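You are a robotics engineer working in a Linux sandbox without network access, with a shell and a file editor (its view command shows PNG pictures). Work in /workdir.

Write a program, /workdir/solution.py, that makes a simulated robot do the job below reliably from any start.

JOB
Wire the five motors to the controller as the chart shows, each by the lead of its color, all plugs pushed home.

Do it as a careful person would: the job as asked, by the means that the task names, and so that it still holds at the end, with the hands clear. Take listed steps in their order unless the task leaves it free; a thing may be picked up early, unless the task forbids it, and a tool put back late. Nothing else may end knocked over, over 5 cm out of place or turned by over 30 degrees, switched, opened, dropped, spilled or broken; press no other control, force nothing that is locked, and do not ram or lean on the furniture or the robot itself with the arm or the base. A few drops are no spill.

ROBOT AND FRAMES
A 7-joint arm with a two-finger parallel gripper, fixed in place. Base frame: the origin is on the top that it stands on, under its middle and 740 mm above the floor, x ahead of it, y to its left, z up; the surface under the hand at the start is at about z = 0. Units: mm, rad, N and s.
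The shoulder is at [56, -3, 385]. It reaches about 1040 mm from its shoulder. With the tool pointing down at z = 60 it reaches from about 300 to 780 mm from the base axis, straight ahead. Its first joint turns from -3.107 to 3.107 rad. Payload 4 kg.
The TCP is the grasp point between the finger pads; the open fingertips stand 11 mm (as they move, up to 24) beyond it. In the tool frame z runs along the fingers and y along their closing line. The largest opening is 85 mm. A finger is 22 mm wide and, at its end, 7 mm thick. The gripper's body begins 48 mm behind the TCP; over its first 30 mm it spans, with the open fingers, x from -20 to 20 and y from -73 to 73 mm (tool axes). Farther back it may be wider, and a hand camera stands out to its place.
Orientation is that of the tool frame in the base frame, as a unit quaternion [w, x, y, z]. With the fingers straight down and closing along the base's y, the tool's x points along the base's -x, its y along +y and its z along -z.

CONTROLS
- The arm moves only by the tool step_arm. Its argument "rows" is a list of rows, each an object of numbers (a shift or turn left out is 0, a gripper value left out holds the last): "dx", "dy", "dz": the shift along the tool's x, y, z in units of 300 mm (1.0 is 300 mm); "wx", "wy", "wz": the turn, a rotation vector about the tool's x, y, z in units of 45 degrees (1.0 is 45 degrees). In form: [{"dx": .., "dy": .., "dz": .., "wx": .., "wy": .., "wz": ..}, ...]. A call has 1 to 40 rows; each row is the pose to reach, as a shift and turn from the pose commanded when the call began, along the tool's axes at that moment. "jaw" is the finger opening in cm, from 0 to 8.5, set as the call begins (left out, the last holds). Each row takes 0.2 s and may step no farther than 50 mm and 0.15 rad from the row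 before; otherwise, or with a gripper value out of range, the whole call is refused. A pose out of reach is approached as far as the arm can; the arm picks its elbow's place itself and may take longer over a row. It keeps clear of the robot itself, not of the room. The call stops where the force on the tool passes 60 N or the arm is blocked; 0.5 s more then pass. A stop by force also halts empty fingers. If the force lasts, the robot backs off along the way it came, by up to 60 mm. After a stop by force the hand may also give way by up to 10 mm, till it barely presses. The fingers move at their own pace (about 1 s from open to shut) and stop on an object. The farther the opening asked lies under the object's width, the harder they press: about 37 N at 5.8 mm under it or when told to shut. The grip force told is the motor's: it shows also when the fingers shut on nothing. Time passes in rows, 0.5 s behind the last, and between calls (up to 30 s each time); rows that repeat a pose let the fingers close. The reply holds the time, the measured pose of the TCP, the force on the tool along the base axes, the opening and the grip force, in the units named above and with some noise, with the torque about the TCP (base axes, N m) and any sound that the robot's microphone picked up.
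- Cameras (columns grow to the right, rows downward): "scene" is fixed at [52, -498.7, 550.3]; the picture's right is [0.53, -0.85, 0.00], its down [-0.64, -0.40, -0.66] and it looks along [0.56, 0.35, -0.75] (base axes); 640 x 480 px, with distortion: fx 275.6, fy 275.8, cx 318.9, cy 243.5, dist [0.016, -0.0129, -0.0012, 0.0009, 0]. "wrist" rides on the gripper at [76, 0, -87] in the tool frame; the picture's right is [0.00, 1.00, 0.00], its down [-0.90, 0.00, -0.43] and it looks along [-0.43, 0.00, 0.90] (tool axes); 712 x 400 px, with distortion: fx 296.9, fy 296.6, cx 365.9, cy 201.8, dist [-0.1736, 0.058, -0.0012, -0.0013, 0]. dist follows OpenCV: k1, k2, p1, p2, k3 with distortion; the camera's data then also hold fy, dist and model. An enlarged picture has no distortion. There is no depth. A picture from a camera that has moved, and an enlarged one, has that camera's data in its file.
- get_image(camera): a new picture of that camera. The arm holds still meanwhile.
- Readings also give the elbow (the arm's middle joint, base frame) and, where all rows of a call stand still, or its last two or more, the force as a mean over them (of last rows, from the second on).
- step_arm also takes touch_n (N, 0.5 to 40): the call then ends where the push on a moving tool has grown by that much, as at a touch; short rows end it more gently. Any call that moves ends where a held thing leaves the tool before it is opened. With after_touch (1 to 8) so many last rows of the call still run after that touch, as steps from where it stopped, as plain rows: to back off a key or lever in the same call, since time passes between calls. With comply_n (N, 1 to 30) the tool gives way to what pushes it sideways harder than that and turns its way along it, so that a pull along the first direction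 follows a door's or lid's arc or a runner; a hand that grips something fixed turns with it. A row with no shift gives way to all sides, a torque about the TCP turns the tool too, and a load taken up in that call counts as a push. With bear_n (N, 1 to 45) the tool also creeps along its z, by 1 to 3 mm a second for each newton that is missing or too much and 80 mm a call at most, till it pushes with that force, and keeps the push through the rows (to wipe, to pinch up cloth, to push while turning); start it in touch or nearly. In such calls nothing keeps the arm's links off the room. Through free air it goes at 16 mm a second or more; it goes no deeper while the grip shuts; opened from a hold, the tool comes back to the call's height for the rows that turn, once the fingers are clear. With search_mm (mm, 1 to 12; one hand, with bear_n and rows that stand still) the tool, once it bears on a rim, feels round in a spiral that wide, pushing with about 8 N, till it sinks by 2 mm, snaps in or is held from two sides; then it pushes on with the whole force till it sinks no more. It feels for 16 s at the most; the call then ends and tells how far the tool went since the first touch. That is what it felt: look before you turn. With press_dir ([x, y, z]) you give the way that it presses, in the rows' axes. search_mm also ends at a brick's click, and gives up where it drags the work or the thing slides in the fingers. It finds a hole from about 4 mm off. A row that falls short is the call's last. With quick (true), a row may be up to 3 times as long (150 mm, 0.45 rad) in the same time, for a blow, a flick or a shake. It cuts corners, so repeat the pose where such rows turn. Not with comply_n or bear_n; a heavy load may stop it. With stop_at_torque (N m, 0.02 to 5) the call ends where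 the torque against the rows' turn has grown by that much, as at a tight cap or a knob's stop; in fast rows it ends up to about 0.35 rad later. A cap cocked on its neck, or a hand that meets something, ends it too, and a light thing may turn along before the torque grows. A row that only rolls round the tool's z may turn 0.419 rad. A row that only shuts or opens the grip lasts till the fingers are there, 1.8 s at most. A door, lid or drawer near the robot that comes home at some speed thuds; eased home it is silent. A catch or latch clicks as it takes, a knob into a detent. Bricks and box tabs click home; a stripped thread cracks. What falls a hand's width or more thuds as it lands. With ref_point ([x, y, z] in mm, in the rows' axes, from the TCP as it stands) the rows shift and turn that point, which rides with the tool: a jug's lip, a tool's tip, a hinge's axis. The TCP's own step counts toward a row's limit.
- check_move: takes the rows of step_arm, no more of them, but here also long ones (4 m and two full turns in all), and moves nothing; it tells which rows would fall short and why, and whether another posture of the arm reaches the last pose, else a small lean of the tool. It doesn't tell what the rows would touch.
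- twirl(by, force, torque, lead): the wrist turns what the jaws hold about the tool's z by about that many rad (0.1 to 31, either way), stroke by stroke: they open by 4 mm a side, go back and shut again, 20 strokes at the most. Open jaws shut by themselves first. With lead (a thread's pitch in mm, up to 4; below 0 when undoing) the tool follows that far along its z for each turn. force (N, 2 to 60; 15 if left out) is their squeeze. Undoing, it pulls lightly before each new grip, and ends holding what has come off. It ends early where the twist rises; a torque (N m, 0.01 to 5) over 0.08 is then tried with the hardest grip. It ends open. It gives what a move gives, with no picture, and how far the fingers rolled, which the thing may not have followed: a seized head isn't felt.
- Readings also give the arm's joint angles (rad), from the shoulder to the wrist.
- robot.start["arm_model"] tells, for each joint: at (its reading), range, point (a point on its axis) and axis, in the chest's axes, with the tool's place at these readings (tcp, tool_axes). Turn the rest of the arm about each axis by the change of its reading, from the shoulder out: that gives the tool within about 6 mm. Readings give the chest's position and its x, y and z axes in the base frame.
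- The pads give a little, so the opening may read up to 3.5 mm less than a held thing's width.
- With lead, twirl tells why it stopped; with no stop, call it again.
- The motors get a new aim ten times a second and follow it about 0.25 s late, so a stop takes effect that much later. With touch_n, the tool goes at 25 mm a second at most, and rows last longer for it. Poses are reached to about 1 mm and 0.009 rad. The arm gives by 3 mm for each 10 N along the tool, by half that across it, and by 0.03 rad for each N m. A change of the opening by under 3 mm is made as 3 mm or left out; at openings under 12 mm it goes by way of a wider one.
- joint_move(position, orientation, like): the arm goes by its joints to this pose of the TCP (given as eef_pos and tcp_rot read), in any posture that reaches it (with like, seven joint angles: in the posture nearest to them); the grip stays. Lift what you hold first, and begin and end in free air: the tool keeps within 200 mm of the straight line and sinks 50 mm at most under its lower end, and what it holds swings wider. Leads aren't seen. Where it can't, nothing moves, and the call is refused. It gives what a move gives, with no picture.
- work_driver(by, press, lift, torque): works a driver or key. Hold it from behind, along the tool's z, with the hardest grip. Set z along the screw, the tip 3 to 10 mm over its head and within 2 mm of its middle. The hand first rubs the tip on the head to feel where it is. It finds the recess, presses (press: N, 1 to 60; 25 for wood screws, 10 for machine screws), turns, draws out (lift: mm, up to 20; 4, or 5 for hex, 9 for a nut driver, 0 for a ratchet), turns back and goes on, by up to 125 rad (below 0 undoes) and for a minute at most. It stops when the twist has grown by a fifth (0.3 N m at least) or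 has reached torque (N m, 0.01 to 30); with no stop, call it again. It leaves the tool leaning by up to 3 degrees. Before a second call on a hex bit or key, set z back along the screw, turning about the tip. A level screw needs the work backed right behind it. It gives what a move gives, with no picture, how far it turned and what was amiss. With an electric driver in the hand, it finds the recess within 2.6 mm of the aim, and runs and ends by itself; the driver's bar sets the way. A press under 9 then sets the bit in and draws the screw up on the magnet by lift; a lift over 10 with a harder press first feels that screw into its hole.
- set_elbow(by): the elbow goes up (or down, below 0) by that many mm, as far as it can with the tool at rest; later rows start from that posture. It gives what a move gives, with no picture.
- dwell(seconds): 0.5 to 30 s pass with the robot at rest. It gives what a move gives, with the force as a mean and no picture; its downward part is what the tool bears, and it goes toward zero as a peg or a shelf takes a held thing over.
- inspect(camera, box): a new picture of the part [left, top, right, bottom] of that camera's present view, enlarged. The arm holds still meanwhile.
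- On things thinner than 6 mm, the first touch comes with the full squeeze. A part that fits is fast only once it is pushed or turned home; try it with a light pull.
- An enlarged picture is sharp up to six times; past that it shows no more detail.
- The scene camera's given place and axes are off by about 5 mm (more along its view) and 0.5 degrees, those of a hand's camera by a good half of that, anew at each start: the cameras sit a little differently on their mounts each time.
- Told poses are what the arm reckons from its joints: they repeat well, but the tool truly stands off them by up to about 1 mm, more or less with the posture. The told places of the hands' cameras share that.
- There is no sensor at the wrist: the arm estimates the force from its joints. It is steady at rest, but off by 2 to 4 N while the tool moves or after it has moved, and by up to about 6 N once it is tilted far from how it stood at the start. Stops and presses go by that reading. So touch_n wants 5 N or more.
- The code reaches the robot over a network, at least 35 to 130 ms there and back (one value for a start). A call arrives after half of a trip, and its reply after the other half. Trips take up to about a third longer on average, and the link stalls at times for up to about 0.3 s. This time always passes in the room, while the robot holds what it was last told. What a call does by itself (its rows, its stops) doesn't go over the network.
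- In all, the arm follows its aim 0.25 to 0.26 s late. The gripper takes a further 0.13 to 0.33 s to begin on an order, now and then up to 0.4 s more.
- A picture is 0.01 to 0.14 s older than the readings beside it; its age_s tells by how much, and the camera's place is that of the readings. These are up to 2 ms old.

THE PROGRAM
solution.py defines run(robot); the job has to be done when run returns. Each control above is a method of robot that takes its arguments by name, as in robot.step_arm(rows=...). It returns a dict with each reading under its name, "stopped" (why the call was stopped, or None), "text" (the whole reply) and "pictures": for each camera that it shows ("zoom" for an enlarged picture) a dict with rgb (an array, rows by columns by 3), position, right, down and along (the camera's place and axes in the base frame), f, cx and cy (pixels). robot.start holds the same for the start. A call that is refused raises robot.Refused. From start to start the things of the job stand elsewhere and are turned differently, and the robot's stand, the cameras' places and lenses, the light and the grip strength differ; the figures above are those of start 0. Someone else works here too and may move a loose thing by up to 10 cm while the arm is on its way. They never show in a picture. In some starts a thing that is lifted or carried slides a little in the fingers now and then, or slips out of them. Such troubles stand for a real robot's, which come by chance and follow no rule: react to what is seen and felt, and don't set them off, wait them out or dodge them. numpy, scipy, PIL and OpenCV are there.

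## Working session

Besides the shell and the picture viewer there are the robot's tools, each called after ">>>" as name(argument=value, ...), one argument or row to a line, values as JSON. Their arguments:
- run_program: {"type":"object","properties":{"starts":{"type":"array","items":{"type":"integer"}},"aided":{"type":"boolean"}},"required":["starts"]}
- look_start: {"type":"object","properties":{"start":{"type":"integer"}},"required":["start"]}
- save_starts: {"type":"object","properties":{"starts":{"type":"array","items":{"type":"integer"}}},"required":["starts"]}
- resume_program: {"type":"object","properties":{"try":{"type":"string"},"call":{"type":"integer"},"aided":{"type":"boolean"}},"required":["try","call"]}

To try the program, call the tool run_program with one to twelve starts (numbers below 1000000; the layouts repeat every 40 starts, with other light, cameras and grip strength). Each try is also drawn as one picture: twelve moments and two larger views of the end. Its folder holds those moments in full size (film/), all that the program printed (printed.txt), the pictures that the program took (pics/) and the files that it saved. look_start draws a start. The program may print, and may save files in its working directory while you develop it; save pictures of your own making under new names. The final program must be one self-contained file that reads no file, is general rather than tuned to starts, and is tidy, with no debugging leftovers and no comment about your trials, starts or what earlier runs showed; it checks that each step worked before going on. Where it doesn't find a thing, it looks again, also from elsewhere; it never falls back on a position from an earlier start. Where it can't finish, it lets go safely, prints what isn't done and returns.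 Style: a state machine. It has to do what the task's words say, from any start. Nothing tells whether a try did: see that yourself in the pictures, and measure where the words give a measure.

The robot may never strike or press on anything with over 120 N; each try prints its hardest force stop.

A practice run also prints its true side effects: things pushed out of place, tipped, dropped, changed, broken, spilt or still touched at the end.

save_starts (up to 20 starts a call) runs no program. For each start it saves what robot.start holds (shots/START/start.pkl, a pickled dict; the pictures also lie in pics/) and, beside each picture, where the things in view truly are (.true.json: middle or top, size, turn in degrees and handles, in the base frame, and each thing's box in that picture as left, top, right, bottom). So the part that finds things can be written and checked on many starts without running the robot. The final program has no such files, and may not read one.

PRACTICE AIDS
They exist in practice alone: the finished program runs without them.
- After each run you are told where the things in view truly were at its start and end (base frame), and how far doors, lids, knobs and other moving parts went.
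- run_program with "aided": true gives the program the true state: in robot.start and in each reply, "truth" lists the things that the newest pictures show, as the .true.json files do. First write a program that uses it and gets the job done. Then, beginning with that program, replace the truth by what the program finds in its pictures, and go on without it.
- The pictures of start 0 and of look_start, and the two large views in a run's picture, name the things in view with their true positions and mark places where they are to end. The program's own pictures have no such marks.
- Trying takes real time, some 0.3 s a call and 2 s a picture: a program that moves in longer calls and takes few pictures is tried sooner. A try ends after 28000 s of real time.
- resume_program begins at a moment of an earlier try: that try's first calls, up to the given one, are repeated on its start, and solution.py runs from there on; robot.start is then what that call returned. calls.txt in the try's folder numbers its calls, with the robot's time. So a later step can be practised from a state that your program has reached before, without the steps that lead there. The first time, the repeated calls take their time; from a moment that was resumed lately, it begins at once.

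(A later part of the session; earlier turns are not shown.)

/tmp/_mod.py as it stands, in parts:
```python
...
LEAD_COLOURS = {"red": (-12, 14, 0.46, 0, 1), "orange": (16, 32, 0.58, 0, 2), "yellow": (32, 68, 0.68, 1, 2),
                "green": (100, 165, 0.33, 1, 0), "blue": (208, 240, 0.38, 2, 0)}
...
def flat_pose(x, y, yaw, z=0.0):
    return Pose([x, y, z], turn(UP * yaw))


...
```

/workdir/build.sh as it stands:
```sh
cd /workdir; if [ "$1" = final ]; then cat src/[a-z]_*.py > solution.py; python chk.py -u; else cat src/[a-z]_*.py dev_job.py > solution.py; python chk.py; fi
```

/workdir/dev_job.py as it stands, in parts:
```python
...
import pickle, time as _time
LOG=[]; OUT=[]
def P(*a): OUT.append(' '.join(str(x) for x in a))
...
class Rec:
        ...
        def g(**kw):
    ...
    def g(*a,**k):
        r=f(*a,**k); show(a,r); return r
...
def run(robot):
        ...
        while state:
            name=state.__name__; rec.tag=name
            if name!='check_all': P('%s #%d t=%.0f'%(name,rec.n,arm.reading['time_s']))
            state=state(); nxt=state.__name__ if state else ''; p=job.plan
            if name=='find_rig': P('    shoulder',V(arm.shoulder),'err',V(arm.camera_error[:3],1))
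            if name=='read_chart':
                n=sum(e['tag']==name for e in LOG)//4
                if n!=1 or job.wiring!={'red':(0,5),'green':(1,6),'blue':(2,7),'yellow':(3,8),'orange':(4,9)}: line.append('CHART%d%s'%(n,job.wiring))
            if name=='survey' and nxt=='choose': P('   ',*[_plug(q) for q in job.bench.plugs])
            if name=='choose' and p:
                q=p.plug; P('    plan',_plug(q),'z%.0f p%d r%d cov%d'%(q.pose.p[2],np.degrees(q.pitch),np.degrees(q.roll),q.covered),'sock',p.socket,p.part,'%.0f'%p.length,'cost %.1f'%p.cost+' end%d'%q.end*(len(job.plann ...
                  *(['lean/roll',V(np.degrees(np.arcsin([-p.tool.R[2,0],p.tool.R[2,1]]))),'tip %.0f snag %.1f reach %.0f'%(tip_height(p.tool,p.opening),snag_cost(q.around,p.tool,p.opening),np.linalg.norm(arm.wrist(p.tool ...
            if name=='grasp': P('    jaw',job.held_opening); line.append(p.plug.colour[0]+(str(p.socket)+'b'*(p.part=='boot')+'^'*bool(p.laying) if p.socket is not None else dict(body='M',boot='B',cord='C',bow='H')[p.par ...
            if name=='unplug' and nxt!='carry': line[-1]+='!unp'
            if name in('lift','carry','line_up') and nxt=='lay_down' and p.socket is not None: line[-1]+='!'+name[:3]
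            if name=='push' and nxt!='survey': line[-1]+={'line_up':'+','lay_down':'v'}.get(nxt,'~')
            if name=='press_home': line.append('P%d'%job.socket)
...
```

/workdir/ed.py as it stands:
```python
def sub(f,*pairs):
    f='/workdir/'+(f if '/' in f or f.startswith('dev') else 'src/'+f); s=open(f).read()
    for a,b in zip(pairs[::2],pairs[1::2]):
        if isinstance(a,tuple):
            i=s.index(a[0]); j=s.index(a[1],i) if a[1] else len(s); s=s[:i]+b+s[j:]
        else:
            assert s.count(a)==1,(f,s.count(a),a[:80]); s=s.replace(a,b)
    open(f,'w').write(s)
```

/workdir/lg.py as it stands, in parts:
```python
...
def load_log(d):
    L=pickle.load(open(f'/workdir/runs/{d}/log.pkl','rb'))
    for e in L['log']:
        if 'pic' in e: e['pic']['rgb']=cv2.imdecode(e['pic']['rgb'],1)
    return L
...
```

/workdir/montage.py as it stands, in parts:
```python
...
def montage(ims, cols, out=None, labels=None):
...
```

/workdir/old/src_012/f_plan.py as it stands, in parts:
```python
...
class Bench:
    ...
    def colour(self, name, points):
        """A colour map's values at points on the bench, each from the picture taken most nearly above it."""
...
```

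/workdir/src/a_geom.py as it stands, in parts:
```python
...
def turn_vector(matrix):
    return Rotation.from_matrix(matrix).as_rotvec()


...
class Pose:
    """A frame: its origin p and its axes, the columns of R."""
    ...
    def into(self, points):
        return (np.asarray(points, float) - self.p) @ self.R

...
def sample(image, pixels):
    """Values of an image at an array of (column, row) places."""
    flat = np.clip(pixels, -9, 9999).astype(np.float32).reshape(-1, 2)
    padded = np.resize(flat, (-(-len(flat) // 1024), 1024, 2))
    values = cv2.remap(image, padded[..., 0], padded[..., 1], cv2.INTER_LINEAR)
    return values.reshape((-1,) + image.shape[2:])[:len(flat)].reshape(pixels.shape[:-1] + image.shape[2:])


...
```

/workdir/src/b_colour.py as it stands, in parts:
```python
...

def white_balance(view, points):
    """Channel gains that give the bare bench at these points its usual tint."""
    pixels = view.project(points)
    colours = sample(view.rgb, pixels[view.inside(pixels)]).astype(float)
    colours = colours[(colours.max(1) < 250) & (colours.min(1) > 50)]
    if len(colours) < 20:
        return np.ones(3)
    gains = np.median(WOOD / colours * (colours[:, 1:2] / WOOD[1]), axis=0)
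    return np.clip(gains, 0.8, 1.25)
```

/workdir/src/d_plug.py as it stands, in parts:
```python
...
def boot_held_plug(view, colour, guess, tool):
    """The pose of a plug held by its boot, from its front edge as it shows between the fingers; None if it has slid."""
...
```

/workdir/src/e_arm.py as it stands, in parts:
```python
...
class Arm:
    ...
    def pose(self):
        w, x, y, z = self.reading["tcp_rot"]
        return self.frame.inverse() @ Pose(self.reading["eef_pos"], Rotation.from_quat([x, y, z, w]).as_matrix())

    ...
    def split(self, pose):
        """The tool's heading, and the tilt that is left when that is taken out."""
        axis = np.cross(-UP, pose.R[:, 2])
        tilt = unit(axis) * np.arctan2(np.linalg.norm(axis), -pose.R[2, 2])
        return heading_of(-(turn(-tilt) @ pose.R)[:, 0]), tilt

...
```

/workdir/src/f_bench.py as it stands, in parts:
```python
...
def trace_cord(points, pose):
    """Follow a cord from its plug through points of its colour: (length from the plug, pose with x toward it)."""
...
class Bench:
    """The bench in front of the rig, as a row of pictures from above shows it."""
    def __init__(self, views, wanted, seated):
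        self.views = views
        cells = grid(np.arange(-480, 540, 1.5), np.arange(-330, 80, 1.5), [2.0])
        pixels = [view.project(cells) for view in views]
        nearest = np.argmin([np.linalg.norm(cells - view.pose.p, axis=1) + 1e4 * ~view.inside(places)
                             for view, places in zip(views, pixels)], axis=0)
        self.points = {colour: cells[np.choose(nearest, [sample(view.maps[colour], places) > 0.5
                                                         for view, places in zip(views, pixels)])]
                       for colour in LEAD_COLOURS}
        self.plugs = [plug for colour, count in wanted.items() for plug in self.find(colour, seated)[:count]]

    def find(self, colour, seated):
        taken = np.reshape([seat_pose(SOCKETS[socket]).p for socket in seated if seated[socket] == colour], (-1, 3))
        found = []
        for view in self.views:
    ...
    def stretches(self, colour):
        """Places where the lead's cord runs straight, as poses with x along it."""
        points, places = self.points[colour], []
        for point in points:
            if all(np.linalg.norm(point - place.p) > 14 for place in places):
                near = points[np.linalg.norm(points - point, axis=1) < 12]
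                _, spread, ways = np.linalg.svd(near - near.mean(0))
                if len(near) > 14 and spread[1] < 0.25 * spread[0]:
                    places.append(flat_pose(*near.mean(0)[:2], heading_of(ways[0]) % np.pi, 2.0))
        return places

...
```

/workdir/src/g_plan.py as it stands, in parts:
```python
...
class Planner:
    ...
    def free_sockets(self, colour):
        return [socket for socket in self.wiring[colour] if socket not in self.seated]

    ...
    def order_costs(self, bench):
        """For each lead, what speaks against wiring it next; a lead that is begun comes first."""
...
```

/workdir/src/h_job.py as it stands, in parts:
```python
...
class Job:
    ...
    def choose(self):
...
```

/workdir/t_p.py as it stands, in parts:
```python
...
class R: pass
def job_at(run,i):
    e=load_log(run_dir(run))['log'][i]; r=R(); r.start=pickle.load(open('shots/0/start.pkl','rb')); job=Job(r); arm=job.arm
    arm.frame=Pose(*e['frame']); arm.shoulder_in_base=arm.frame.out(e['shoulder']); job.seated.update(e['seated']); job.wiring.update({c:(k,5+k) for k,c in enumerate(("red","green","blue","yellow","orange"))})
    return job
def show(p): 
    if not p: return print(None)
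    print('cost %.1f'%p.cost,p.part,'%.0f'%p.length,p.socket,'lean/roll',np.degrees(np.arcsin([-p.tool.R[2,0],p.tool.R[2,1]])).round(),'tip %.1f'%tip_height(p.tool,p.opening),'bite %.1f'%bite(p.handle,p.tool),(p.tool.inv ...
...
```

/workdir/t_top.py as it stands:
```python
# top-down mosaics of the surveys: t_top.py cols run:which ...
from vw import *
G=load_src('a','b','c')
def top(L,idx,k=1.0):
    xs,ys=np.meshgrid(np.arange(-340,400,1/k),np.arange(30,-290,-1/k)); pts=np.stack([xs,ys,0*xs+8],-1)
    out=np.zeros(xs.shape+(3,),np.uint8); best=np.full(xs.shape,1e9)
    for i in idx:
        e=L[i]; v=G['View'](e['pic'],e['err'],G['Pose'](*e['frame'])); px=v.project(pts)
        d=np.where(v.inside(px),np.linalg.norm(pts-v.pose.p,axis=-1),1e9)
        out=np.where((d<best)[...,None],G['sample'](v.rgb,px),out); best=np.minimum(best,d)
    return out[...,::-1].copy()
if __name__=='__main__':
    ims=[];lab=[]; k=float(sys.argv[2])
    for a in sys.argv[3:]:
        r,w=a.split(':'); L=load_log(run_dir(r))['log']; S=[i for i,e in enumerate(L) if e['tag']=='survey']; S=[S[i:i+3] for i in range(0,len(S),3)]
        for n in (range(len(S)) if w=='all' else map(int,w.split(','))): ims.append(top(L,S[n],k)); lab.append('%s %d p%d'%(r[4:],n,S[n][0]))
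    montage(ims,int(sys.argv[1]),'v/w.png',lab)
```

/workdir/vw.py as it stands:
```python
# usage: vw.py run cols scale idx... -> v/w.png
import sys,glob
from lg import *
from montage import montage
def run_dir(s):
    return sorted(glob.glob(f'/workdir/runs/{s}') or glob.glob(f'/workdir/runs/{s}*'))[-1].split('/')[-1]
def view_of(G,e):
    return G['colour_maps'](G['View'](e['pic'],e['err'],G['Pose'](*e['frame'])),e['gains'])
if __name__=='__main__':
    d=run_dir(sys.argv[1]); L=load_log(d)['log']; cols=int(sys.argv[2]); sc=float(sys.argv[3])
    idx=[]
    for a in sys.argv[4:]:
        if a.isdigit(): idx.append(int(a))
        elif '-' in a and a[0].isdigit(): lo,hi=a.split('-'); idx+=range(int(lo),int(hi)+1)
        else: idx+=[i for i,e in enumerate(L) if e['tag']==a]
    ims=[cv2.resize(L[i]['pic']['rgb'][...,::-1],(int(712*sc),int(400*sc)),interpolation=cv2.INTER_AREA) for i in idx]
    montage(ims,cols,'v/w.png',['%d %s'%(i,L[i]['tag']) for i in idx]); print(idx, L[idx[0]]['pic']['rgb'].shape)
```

```bash
cd /workdir && cat > t_n.py <<'E'
from t_p import *
import glob
np.set_printoptions(precision=1,suppress=True)
def bench_at(run,n):
    L=load_log(run_dir(run))['log']; S=[i for i,e in enumerate(L) if e['tag']=='survey'][3*n:3*n+3]
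    job=job_at(run,S[0]); wanted={c:len(job.planner.free_sockets(c)) for c in job.wiring}
    return job,Bench([view_of(G,L[k]) for k in S],{c:n for c,n in wanted.items() if n},job.seated)
if __name__=='__main__':
  if sys.argv[1]=='boot':
    for d in sorted(sum((glob.glob('runs/%s*'%a) for a in sys.argv[2:]),[])):
        L=load_log(d[5:])['log']
        for i,e in enumerate(L):
            if e['tag'] in('lift','line_up') and e['jaw']<10 and e['socket'] is not None:
                tool=Pose(*e['tool']); g=tool@Pose(*e['grip']); r=boot_held_plug(view_of(G,e),e['colour'],g,tool)
                print('%s:%d'%(d[14:],i),None if r is None else np.degrees(turn_vector(g.R.T@r.R))[:2],end='; ')
  if sys.argv[1]=='end':
    for d in sorted(glob.glob('runs/%s*'%sys.argv[2])):
        out=[]; L=load_log(d[5:])['log']; N=sum(e['tag']=='survey' for e in L)//3
        for n in range(0,min(N,14),2):
            job,b=bench_at(d[5:],n)
            for p in b.plugs:
                tw=[q for q in b.plugs if q is not p and q.colour==p.colour]
                if tw:
                    nat=np.sign(p.pose.into(tw[0].pose.p)[1]-tw[0].pose.into(p.pose.p)[1])
                    if nat!=p.end: out.append('%d%s%s:%d'%(n,p.colour[0],p.pose.p[:2].round(),p.end))
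        print(d[9:],*out)
  if sys.argv[1]=='choose':
    for a in sys.argv[2:]:
        r,ns=a.split(':')
        for n in map(int,ns.split(',')):
            t=time.time(); job,b=bench_at(r,n); t1=time.time()
            if a==sys.argv[2]:
                for p in b.plugs: p.seen_close=True
            p=job.planner.choose(b); print(r,n,{c[0]:round(v,1) for c,v in job.planner.order_costs(b).items()},'%.1fs %.1fs'%(t1-t,time.time()-t1))
            if p: print('   ',p.plug.colour,p.plug.pose.p.round(),p.plug.end,p.last_resort,'lay' if p.laying else '',end=' '); show(p) if p.tool else print('look',p.cost)
E
python t_n.py boot 018 021; echo; python t_n.py end 021;  python t_n.py choose 021_start19:8,9 021_start2:0,1,2,3,4,5,7,10,16 021_start14:9,11
```

```text
10:67 [0. 0.]; 10:68 None; 10:92 [ 0.  -0.4]; 10:93 [-0.  -0.4]; 10:100 [0.  0.4]; 10:101 [-0.  0.]; 11:77 [0. 0.]; 11:78 [0. 0.]; 12:59 [0. 0.]; 12:60 [0. 0.]; 12:75 [-0.   2.1]; 12:76 [0.  1.6]; 13:74 [0. 0.]; 13:75 [0. 0.]; 13:98 [-0.  0.]; 13:99 [0. 0.]; 2:124 [0.  1.8]; 2:125 [0.  0.8]; 3:82 [0. 0.]; 3:83 [0. 0.]; 4:48 [0. 0.]; 4:49 [0. 0.]; 4:75 [0. 0.]; 4:76 None; 4:110 [0. 0.]; 4:111 [0.  0.5]; 7:23 [-0.   0.2]; 7:24 [0. 0.]; 8:65 [0. 0.]; 8:66 [0. 0.]; 9:52 [0. 0.]; 9:53 [ 0.  -0.8]; 9:87 [0.1 0. ]; 9:88 [0. 0.]; 14:51 [0. 0.]; 14:52 [0. 0.]; 14:81 [0. 0.]; 14:82 [ 0.  -0.5]; 14:184 [0. 0.]; 14:185 [0. 0.]; 15:56 [0. 0.]; 15:57 [0. 0.]; 15:72 [-0.1 -0. ]; 15:73 [0. 0.]; 16:72 [0. 0.]; 16:73 [0. 0.]; 17:64 [0. 0.]; 17:65 [0. 0.]; 18:46 [0. 0.]; 18:47 [0. 0.]; 19:56 [0.  1.3]; 19:57 [-0.   0.9]; 20:48 [0. 0.]; 20:49 [0. 0.]; 20:78 [0.  0.4]; 20:79 [-0.  1.]; 21:60 [0. 0.]; 21:61 [0. 0.]; 21:122 [-0.3  0. ]; 21:123 None; 24:91 [0. 0.]; 24:92 [0.  0.2]; 7:24 [0. 0.]; 7:25 [0. 0.]; 
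start14
start15 0r[ 178. -185.]:0 0r[ 123. -160.]:0 0b[310. -27.]:0 2r[ 178. -185.]:0 2r[ 123. -160.]:0 2b[310. -27.]:0 4b[310. -27.]:0 6b[252. -45.]:0 6b[310. -27.]:0 6y[-273. -166.]:0 8b[252. -45.]:0 8b[310. -27.]:0 10b[143. -64.]:0 10b[228. -40.]:0
start16 0b[257. -28.]:0 0b[310. -57.]:0 2b[257. -28.]:0 4b[310. -56.]:0
start17
start18 6b[355. -49.]:0 6b[414. -58.]:0 6y[-302.  -24.]:0 6o[ 290. -163.]:0 6o[ 323. -187.]:1 8y[-302.  -24.]:0 8o[ 292. -163.]:0 8o[ 322. -187.]:1 10y[-299.  -24.]:0 12y[-194.  -90.]:0
start19 6b[409.  51.]:0 6b[360.  16.]:0
start2 4o[-13. -62.]:1 4o[ 16. -56.]:-1 6o[-12. -61.]:1 6o[ 17. -56.]:-1 8o[ 81. -74.]:-1 8o[ 30. -87.]:1 10o[ 29. -87.]:1 10o[ 80. -74.]:-1 12o[ 100. -175.]:0 12o[ 30. -88.]:1
start20 0b[ 265. -186.]:0 0b[ 325. -179.]:0 2b[ 265. -187.]:0 2b[ 325. -179.]:0 4b[ 265. -187.]:0 4b[ 325. -179.]:0 6b[ 263. -177.]:0 6b[ 325. -180.]:0 8b[ 263. -176.]:0 8b[ 325. -179.]:0
start21 0b[341. -64.]:0 2b[341. -63.]:0 4b[341. -63.]:0 4b[391. -98.]:0 6b[341. -64.]:0
start24 0g[-89. -90.]:0 0g[-126. -123.]:0 0b[337. -38.]:0 0b[395. -21.]:0 2b[337. -39.]:0 2b[395. -22.]:0 4b[337. -39.]:0 4b[395. -22.]:0 6b[337. -39.]:0 6b[395. -22.]:0 8b[337. -39.]:0 8b[395. -22.]:0
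start5 0g[-118.  -82.]:0 0b[298. -29.]:0 0b[347. -65.]:0 0y[-225. -170.]:0 0y[-279. -143.]:0 2b[299. -29.]:0 2b[347. -65.]:0 2y[-225. -170.]:0 4b[298. -29.]:0 4b[347. -65.]:0 4y[-225. -170.]:0 6b[298. -29.]:0 6b[347. -65.]:0 6y[-225. -170.]:0 8b[298. -29.]:0 8b[347. -65.]:0
start7 2b[195. -32.]:0 4b[195. -34.]:0 6r[ 224. -103.]:0 6r[230. -85.]:1
021_start19 8 {'r': 0.0, 'g': 0.0, 'b': 12, 'y': 0.0, 'o': 0.0} 1.5s 0.3s
021_start19 9 {'r': 0.0, 'g': 0.0, 'b': 12, 'y': 0.0, 'o': 0.0} 1.6s 0.5s
    blue [426. -94.   2.] 0 True  cost 26.5 bow 0 None lean/roll [-43.  -0.] tip 0.0 bite 2.0 [-5.9  0.  26. ]
021_start2 0 {'r': np.float64(27.4), 'g': np.float64(21.9), 'b': np.float64(32.7), 'y': np.float64(25.5), 'o': np.float64(22.8)} 7.3s 0.5s
    green [-134.  -67.    6.] -1.0 False  cost 22.6 body 0 6 lean/roll [-6. -0.] tip 0.0 bite 5.3 [-3.5  0.  18.7]
021_start2 1 {'r': np.float64(20.7), 'g': 0.0, 'b': np.float64(31.4), 'y': np.float64(24.7), 'o': np.float64(22.8)} 7.4s 0.0s
    green [-124.  -61.    6.] -1.0 False  cost 0.0 body 0 6 lean/roll [-1. -0.] tip -0.0 bite 5.9 [-3.5  0.  18.1]
021_start2 2 {'r': np.float64(20.7), 'g': 0.0, 'b': np.float64(31.4), 'y': np.float64(24.8), 'o': np.float64(22.8)} 7.1s 0.5s
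    red [117. -20.   6.] -1.0 False lay cost 22.7 body 0 5 lean/roll [17.  0.] tip 0.0 bite 5.9 [-3.7 -0.  22.4]
021_start2 3 {'r': 0.0, 'g': 0.0, 'b': np.float64(28.4), 'y': np.float64(19.0), 'o': np.float64(16.1)} 6.4s 0.0s
    red [-15. -93.   6.] 1.0 False  cost 0.8 body 0 0 lean/roll [ 7. -0.] tip 0.0 bite 6.3 [-4.   0.  19.9]
021_start2 4 {'r': 0.0, 'g': 0.0, 'b': np.float64(28.4), 'y': np.float64(19.0), 'o': np.float64(16.1)} 6.6s 0.0s
    red [   2. -198.    6.] 0 False  cost 1.1 body 0 0 lean/roll [6. 0.] tip -0.0 bite 6.6 [-4.1 -0.  19.6]
021_start2 5 {'r': 0.0, 'g': 0.0, 'b': np.float64(28.3), 'y': np.float64(19.0), 'o': np.float64(16.2)} 5.7s 1.0s
    yellow [-249.  -87.    6.] -1.0 False lay cost 20.5 body 0 3 lean/roll [ 7. -0.] tip -0.0 bite 6.4 [-4.1  0.  19.8]
021_start2 7 {'r': 0.0, 'g': 0.0, 'b': np.float64(28.6), 'y': 0.0, 'o': np.float64(16.1)} 5.0s 0.3s
    orange [ 16. -56.   6.] -1.0 False lay cost 23.8 boot 0 4 lean/roll [ -3. -12.] tip -0.0 bite 3.8 [-26.    0.   20.1]
021_start2 10 {'r': 0.0, 'g': 0.0, 'b': 0.0, 'y': 0.0, 'o': 12} 4.9s 0.4s
    orange [ 80. -74.   6.] -1.0 False lay cost 15.3 body 0 4 lean/roll [7. 0.] tip 0.0 bite 6.4 [-4.   0.  19.8]
021_start2 16 {'r': 0.0, 'g': 0.0, 'b': 0.0, 'y': 0.0, 'o': 0.0} 4.7s 0.0s
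    orange [ 228. -106.    6.] -1.0 False  look 6.0
021_start14 9 {'r': 0.0, 'g': 0.0, 'b': 0.0, 'y': 12, 'o': 0.0} 3.9s 0.5s
    yellow [-357.   20.    6.] -1.0 False lay cost 19.0 boot 0 3 lean/roll [-4. 18.] tip -0.0 bite 2.6 [-26.    0.   21.3]
021_start14 11 {'r': 0.0, 'g': 0.0, 'b': 0.0, 'y': 0.0, 'o': 0.0} 4.0s 0.0s
    yellow [185. -72.   6.] 1.0 False  cost 2.6 boot 0 8 lean/roll [ -7. -11.] tip 0.0 bite 5.0 [-26.    0.   18.9]
```

```bash
cd /workdir && cat > t_n2.py <<'E'
from t_n import *
from t_top import top
ims=[]
for a in sys.argv[1:]:
    r,n=a.split(':'); job,b=bench_at(r,int(n)); im=np.full((410,1020,3),255,np.uint8)
    px=lambda p:(int(p[0]+480),int(80-p[1]))
    for c,col in zip(LEAD_COLOURS,[(0,0,255),(0,128,255),(0,200,200),(0,160,0),(255,0,0)]):
        for p in b.points[c]: cv2.circle(im,px(p),0,col,-1)
    for p in b.plugs:
        for l,q in trace_cord(b.points[p.colour],flat_pose(*p.pose.p[:2],p.heading,2)): cv2.circle(im,px(q.p),2,(0,0,0),1)
    ims.append(im)
montage(ims,2,'v/w.png',sys.argv[1:])
E
python t_n2.py 021_start24:0 021_start5:0 021_start16:0 021_start20:0
```

```text
(no output)
```

View /workdir/v/w.png

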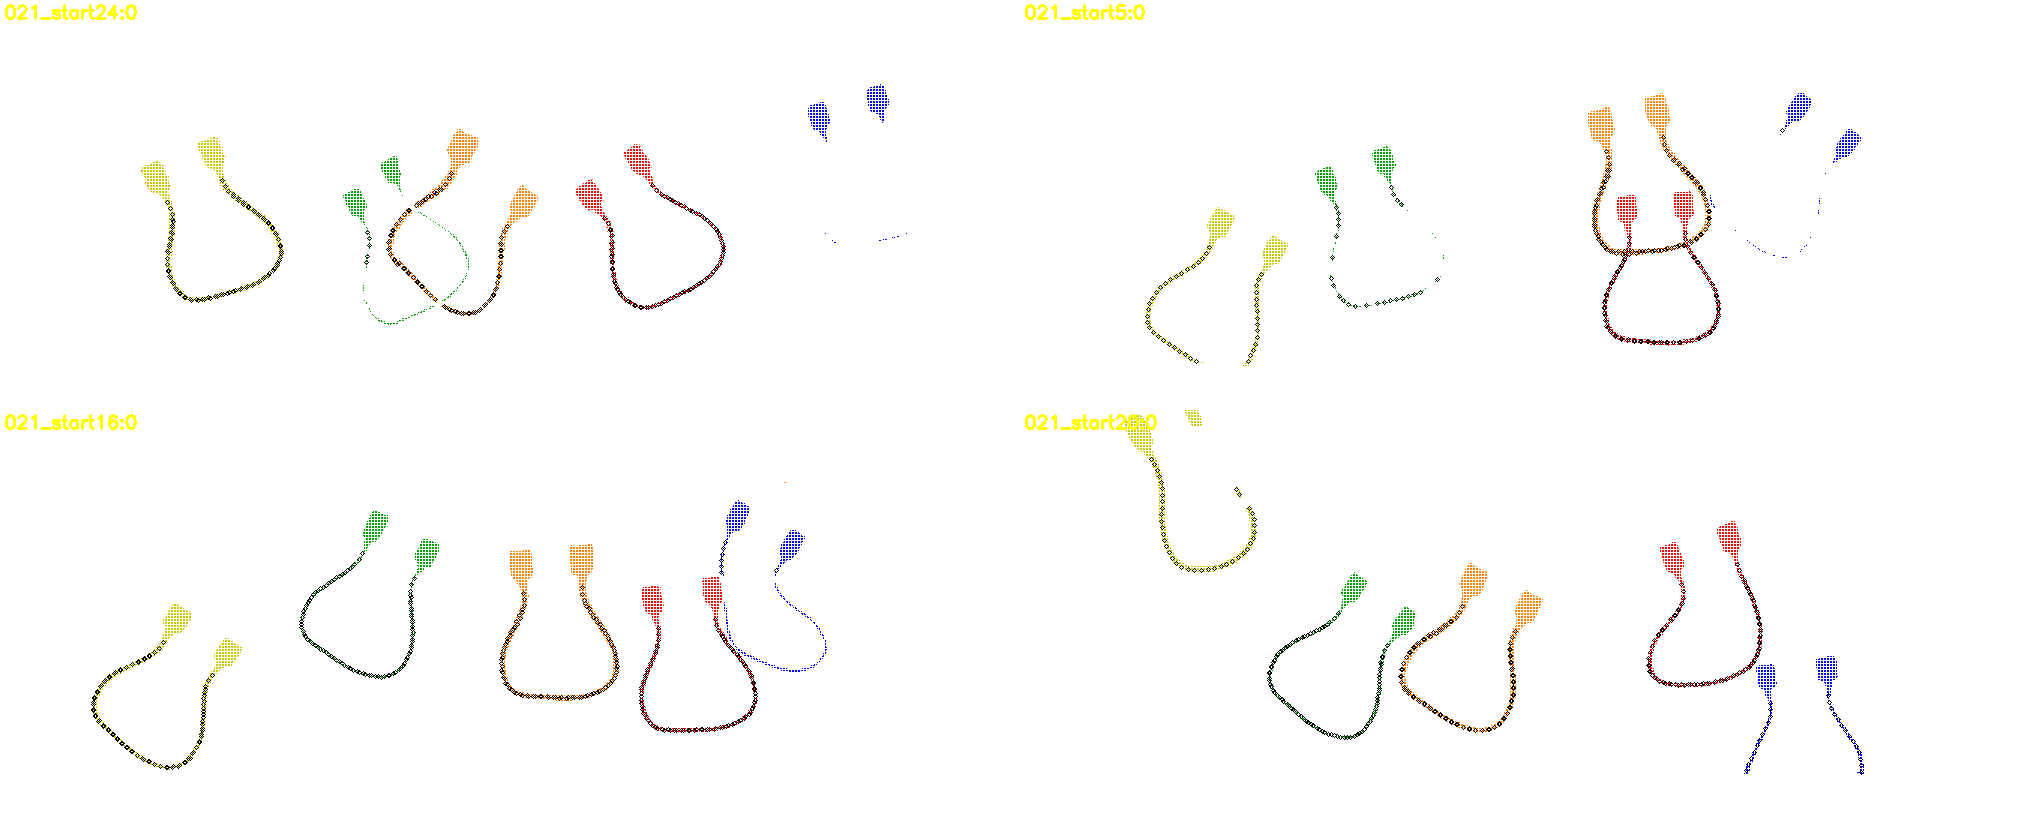

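```bash
cd /workdir && python - <<'E'
from ed import sub
sub('b_colour.py','''def white_balance(''','''def lead_masks(view):
    """Where each lead shows in a picture from afar, in which thin blue and green cords pale against the wood."""
    r, g, b = cv2.split(np.log(view.maps["balanced"] + 4))
    window = np.ones((9, 9))
    faint = ((cv2.morphologyEx(np.maximum(g, b) - r, cv2.MORPH_TOPHAT, window) > 0.15)
             & (cv2.morphologyEx(r, cv2.MORPH_BLACKHAT, window) > 0.3) & (cv2.blur(view.maps["wood"], (13, 13)) > 0.45))
    extra = {"blue": faint & (b - g > -0.12), "green": faint & (b - g < -0.2) & (g > r)}
    return {colour: np.float32((view.maps[colour] > 0.5) | extra.get(colour, False)) for colour in LEAD_COLOURS}


def white_balance(''')
sub('f_bench.py',
('        self.points = {colour: cells[np.choose','        self.plugs ='),
'''        masks = [lead_masks(view) for view in views]
        self.points = {colour: cells[np.choose(nearest, [sample(mask[colour], places) > 0.5
                                                         for mask, places in zip(masks, pixels)])]
                       for colour in LEAD_COLOURS}
''',
'''        self.plugs = [plug for colour, count in wanted.items() for plug in self.find(colour, seated)[:count]]
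''','''        self.plugs = [plug for colour, count in wanted.items() for plug in self.find(colour, seated)[:count]]
        for plug, twin in itertools.permutations(self.plugs, 2):
            if plug.colour == twin.colour and not plug.end:
                plug.end = -twin.end or np.sign(plug.pose.into(twin.pose.p)[1] - twin.pose.into(plug.pose.p)[1])
''')
E
python t_n2.py 021_start24:0 021_start5:0 021_start16:4 021_start19:9 021_start21:6 021_start18:6
```

```text
(no output)
```

View /workdir/v/w.png

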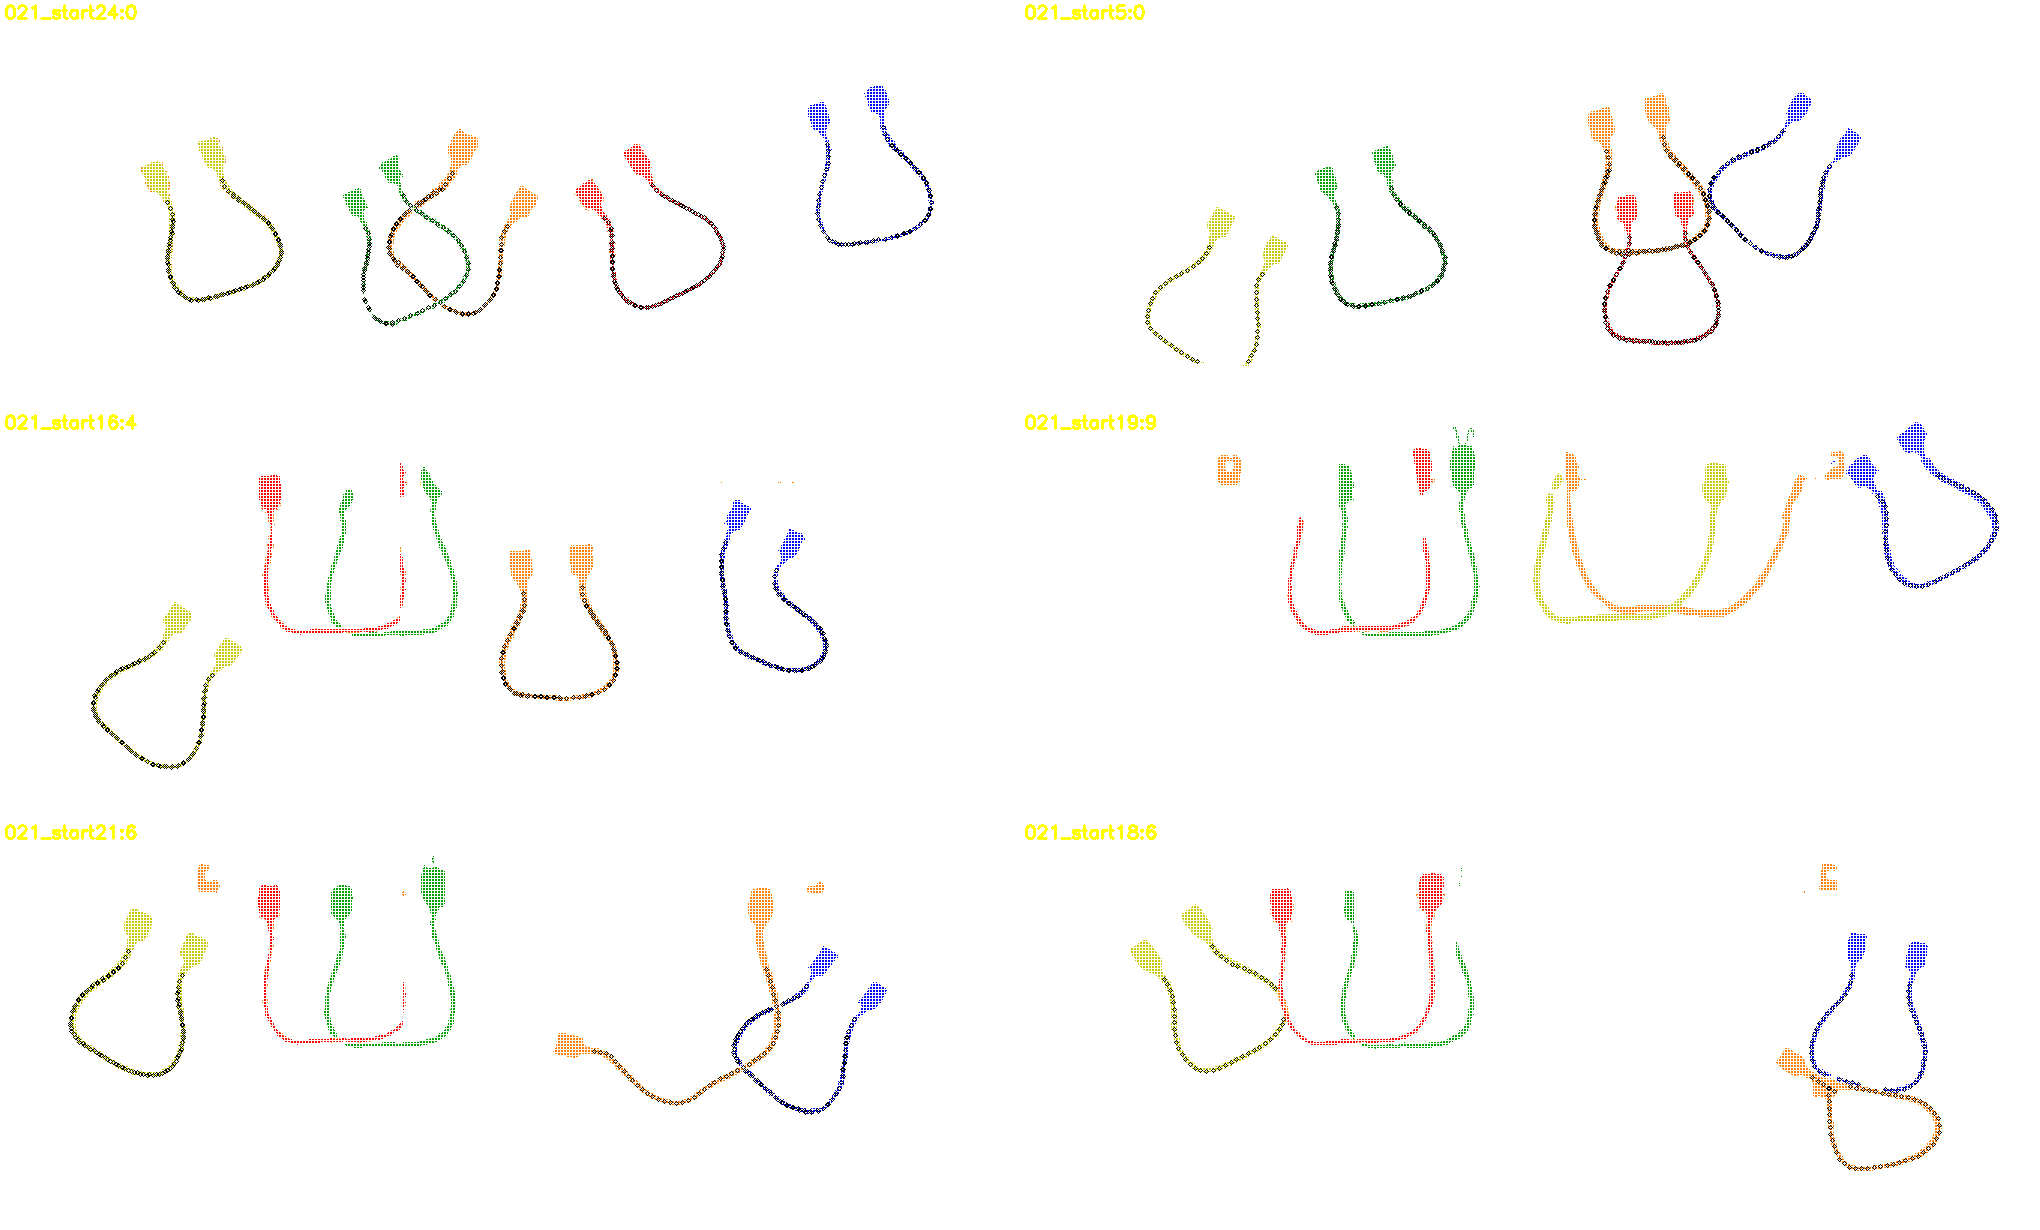

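```bash
cd /workdir && python - <<'E'
from ed import sub
sub('f_bench.py','''        for point in points:
            if all(''','''        for point in points[points[:, 1] < -20]:
            if all(''')
sub('dev_job.py','''LOG=[]; OUT=[]''','''LOG=[]; OUT=[]; FORCE=['green','orange']''',
'''            if name=='survey' and nxt=='choose': P(''','''            if name=='unplug' and p.plug.colour in FORCE: FORCE.remove(p.plug.colour)
            if name=='survey' and nxt=='choose': job.bench.plugs=[q for q in job.bench.plugs if q.colour not in FORCE or len(job.planner.free_sockets(q.colour))==2]
            if name=='survey' and nxt=='choose': P(''')
E
sh build.sh; python t_n.py choose 021_start19:8,9,10,11
```

```text
ok 1910 lines
021_start19 8 {'r': 0.0, 'g': 0.0, 'b': 12, 'y': 0.0, 'o': 0.0} 1.9s 0.3s
    blue [418. -94.   2.] 0 True  cost 26.5 bow 0 None lean/roll [-43.   0.] tip 0.0 bite 2.0 [-8.1  0.  24. ]
021_start19 9 {'r': 0.0, 'g': 0.0, 'b': 12, 'y': 0.0, 'o': 0.0} 1.7s 0.4s
    blue [417. -95.   2.] 0 True  cost 26.5 bow 0 None lean/roll [-43.   0.] tip -0.0 bite 2.0 [-8.1  0.  24. ]
021_start19 10 {'r': 0.0, 'g': 0.0, 'b': 12, 'y': 0.0, 'o': 0.0} 2.0s 0.3s
    blue [418. -94.   2.] 0 True  cost 26.5 bow 0 None lean/roll [-43.   0.] tip -0.0 bite 2.0 [-8.1  0.  24. ]
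021_start19 11 {'r': 0.0, 'g': 0.0, 'b': 12, 'y': 0.0, 'o': 0.0} 1.9s 0.5s
    blue [423. -94.   2.] 0 True  cost 26.5 bow 0 None lean/roll [-43.  -0.] tip -0.0 bite 2.0 [-5.9  0.  26. ]
```

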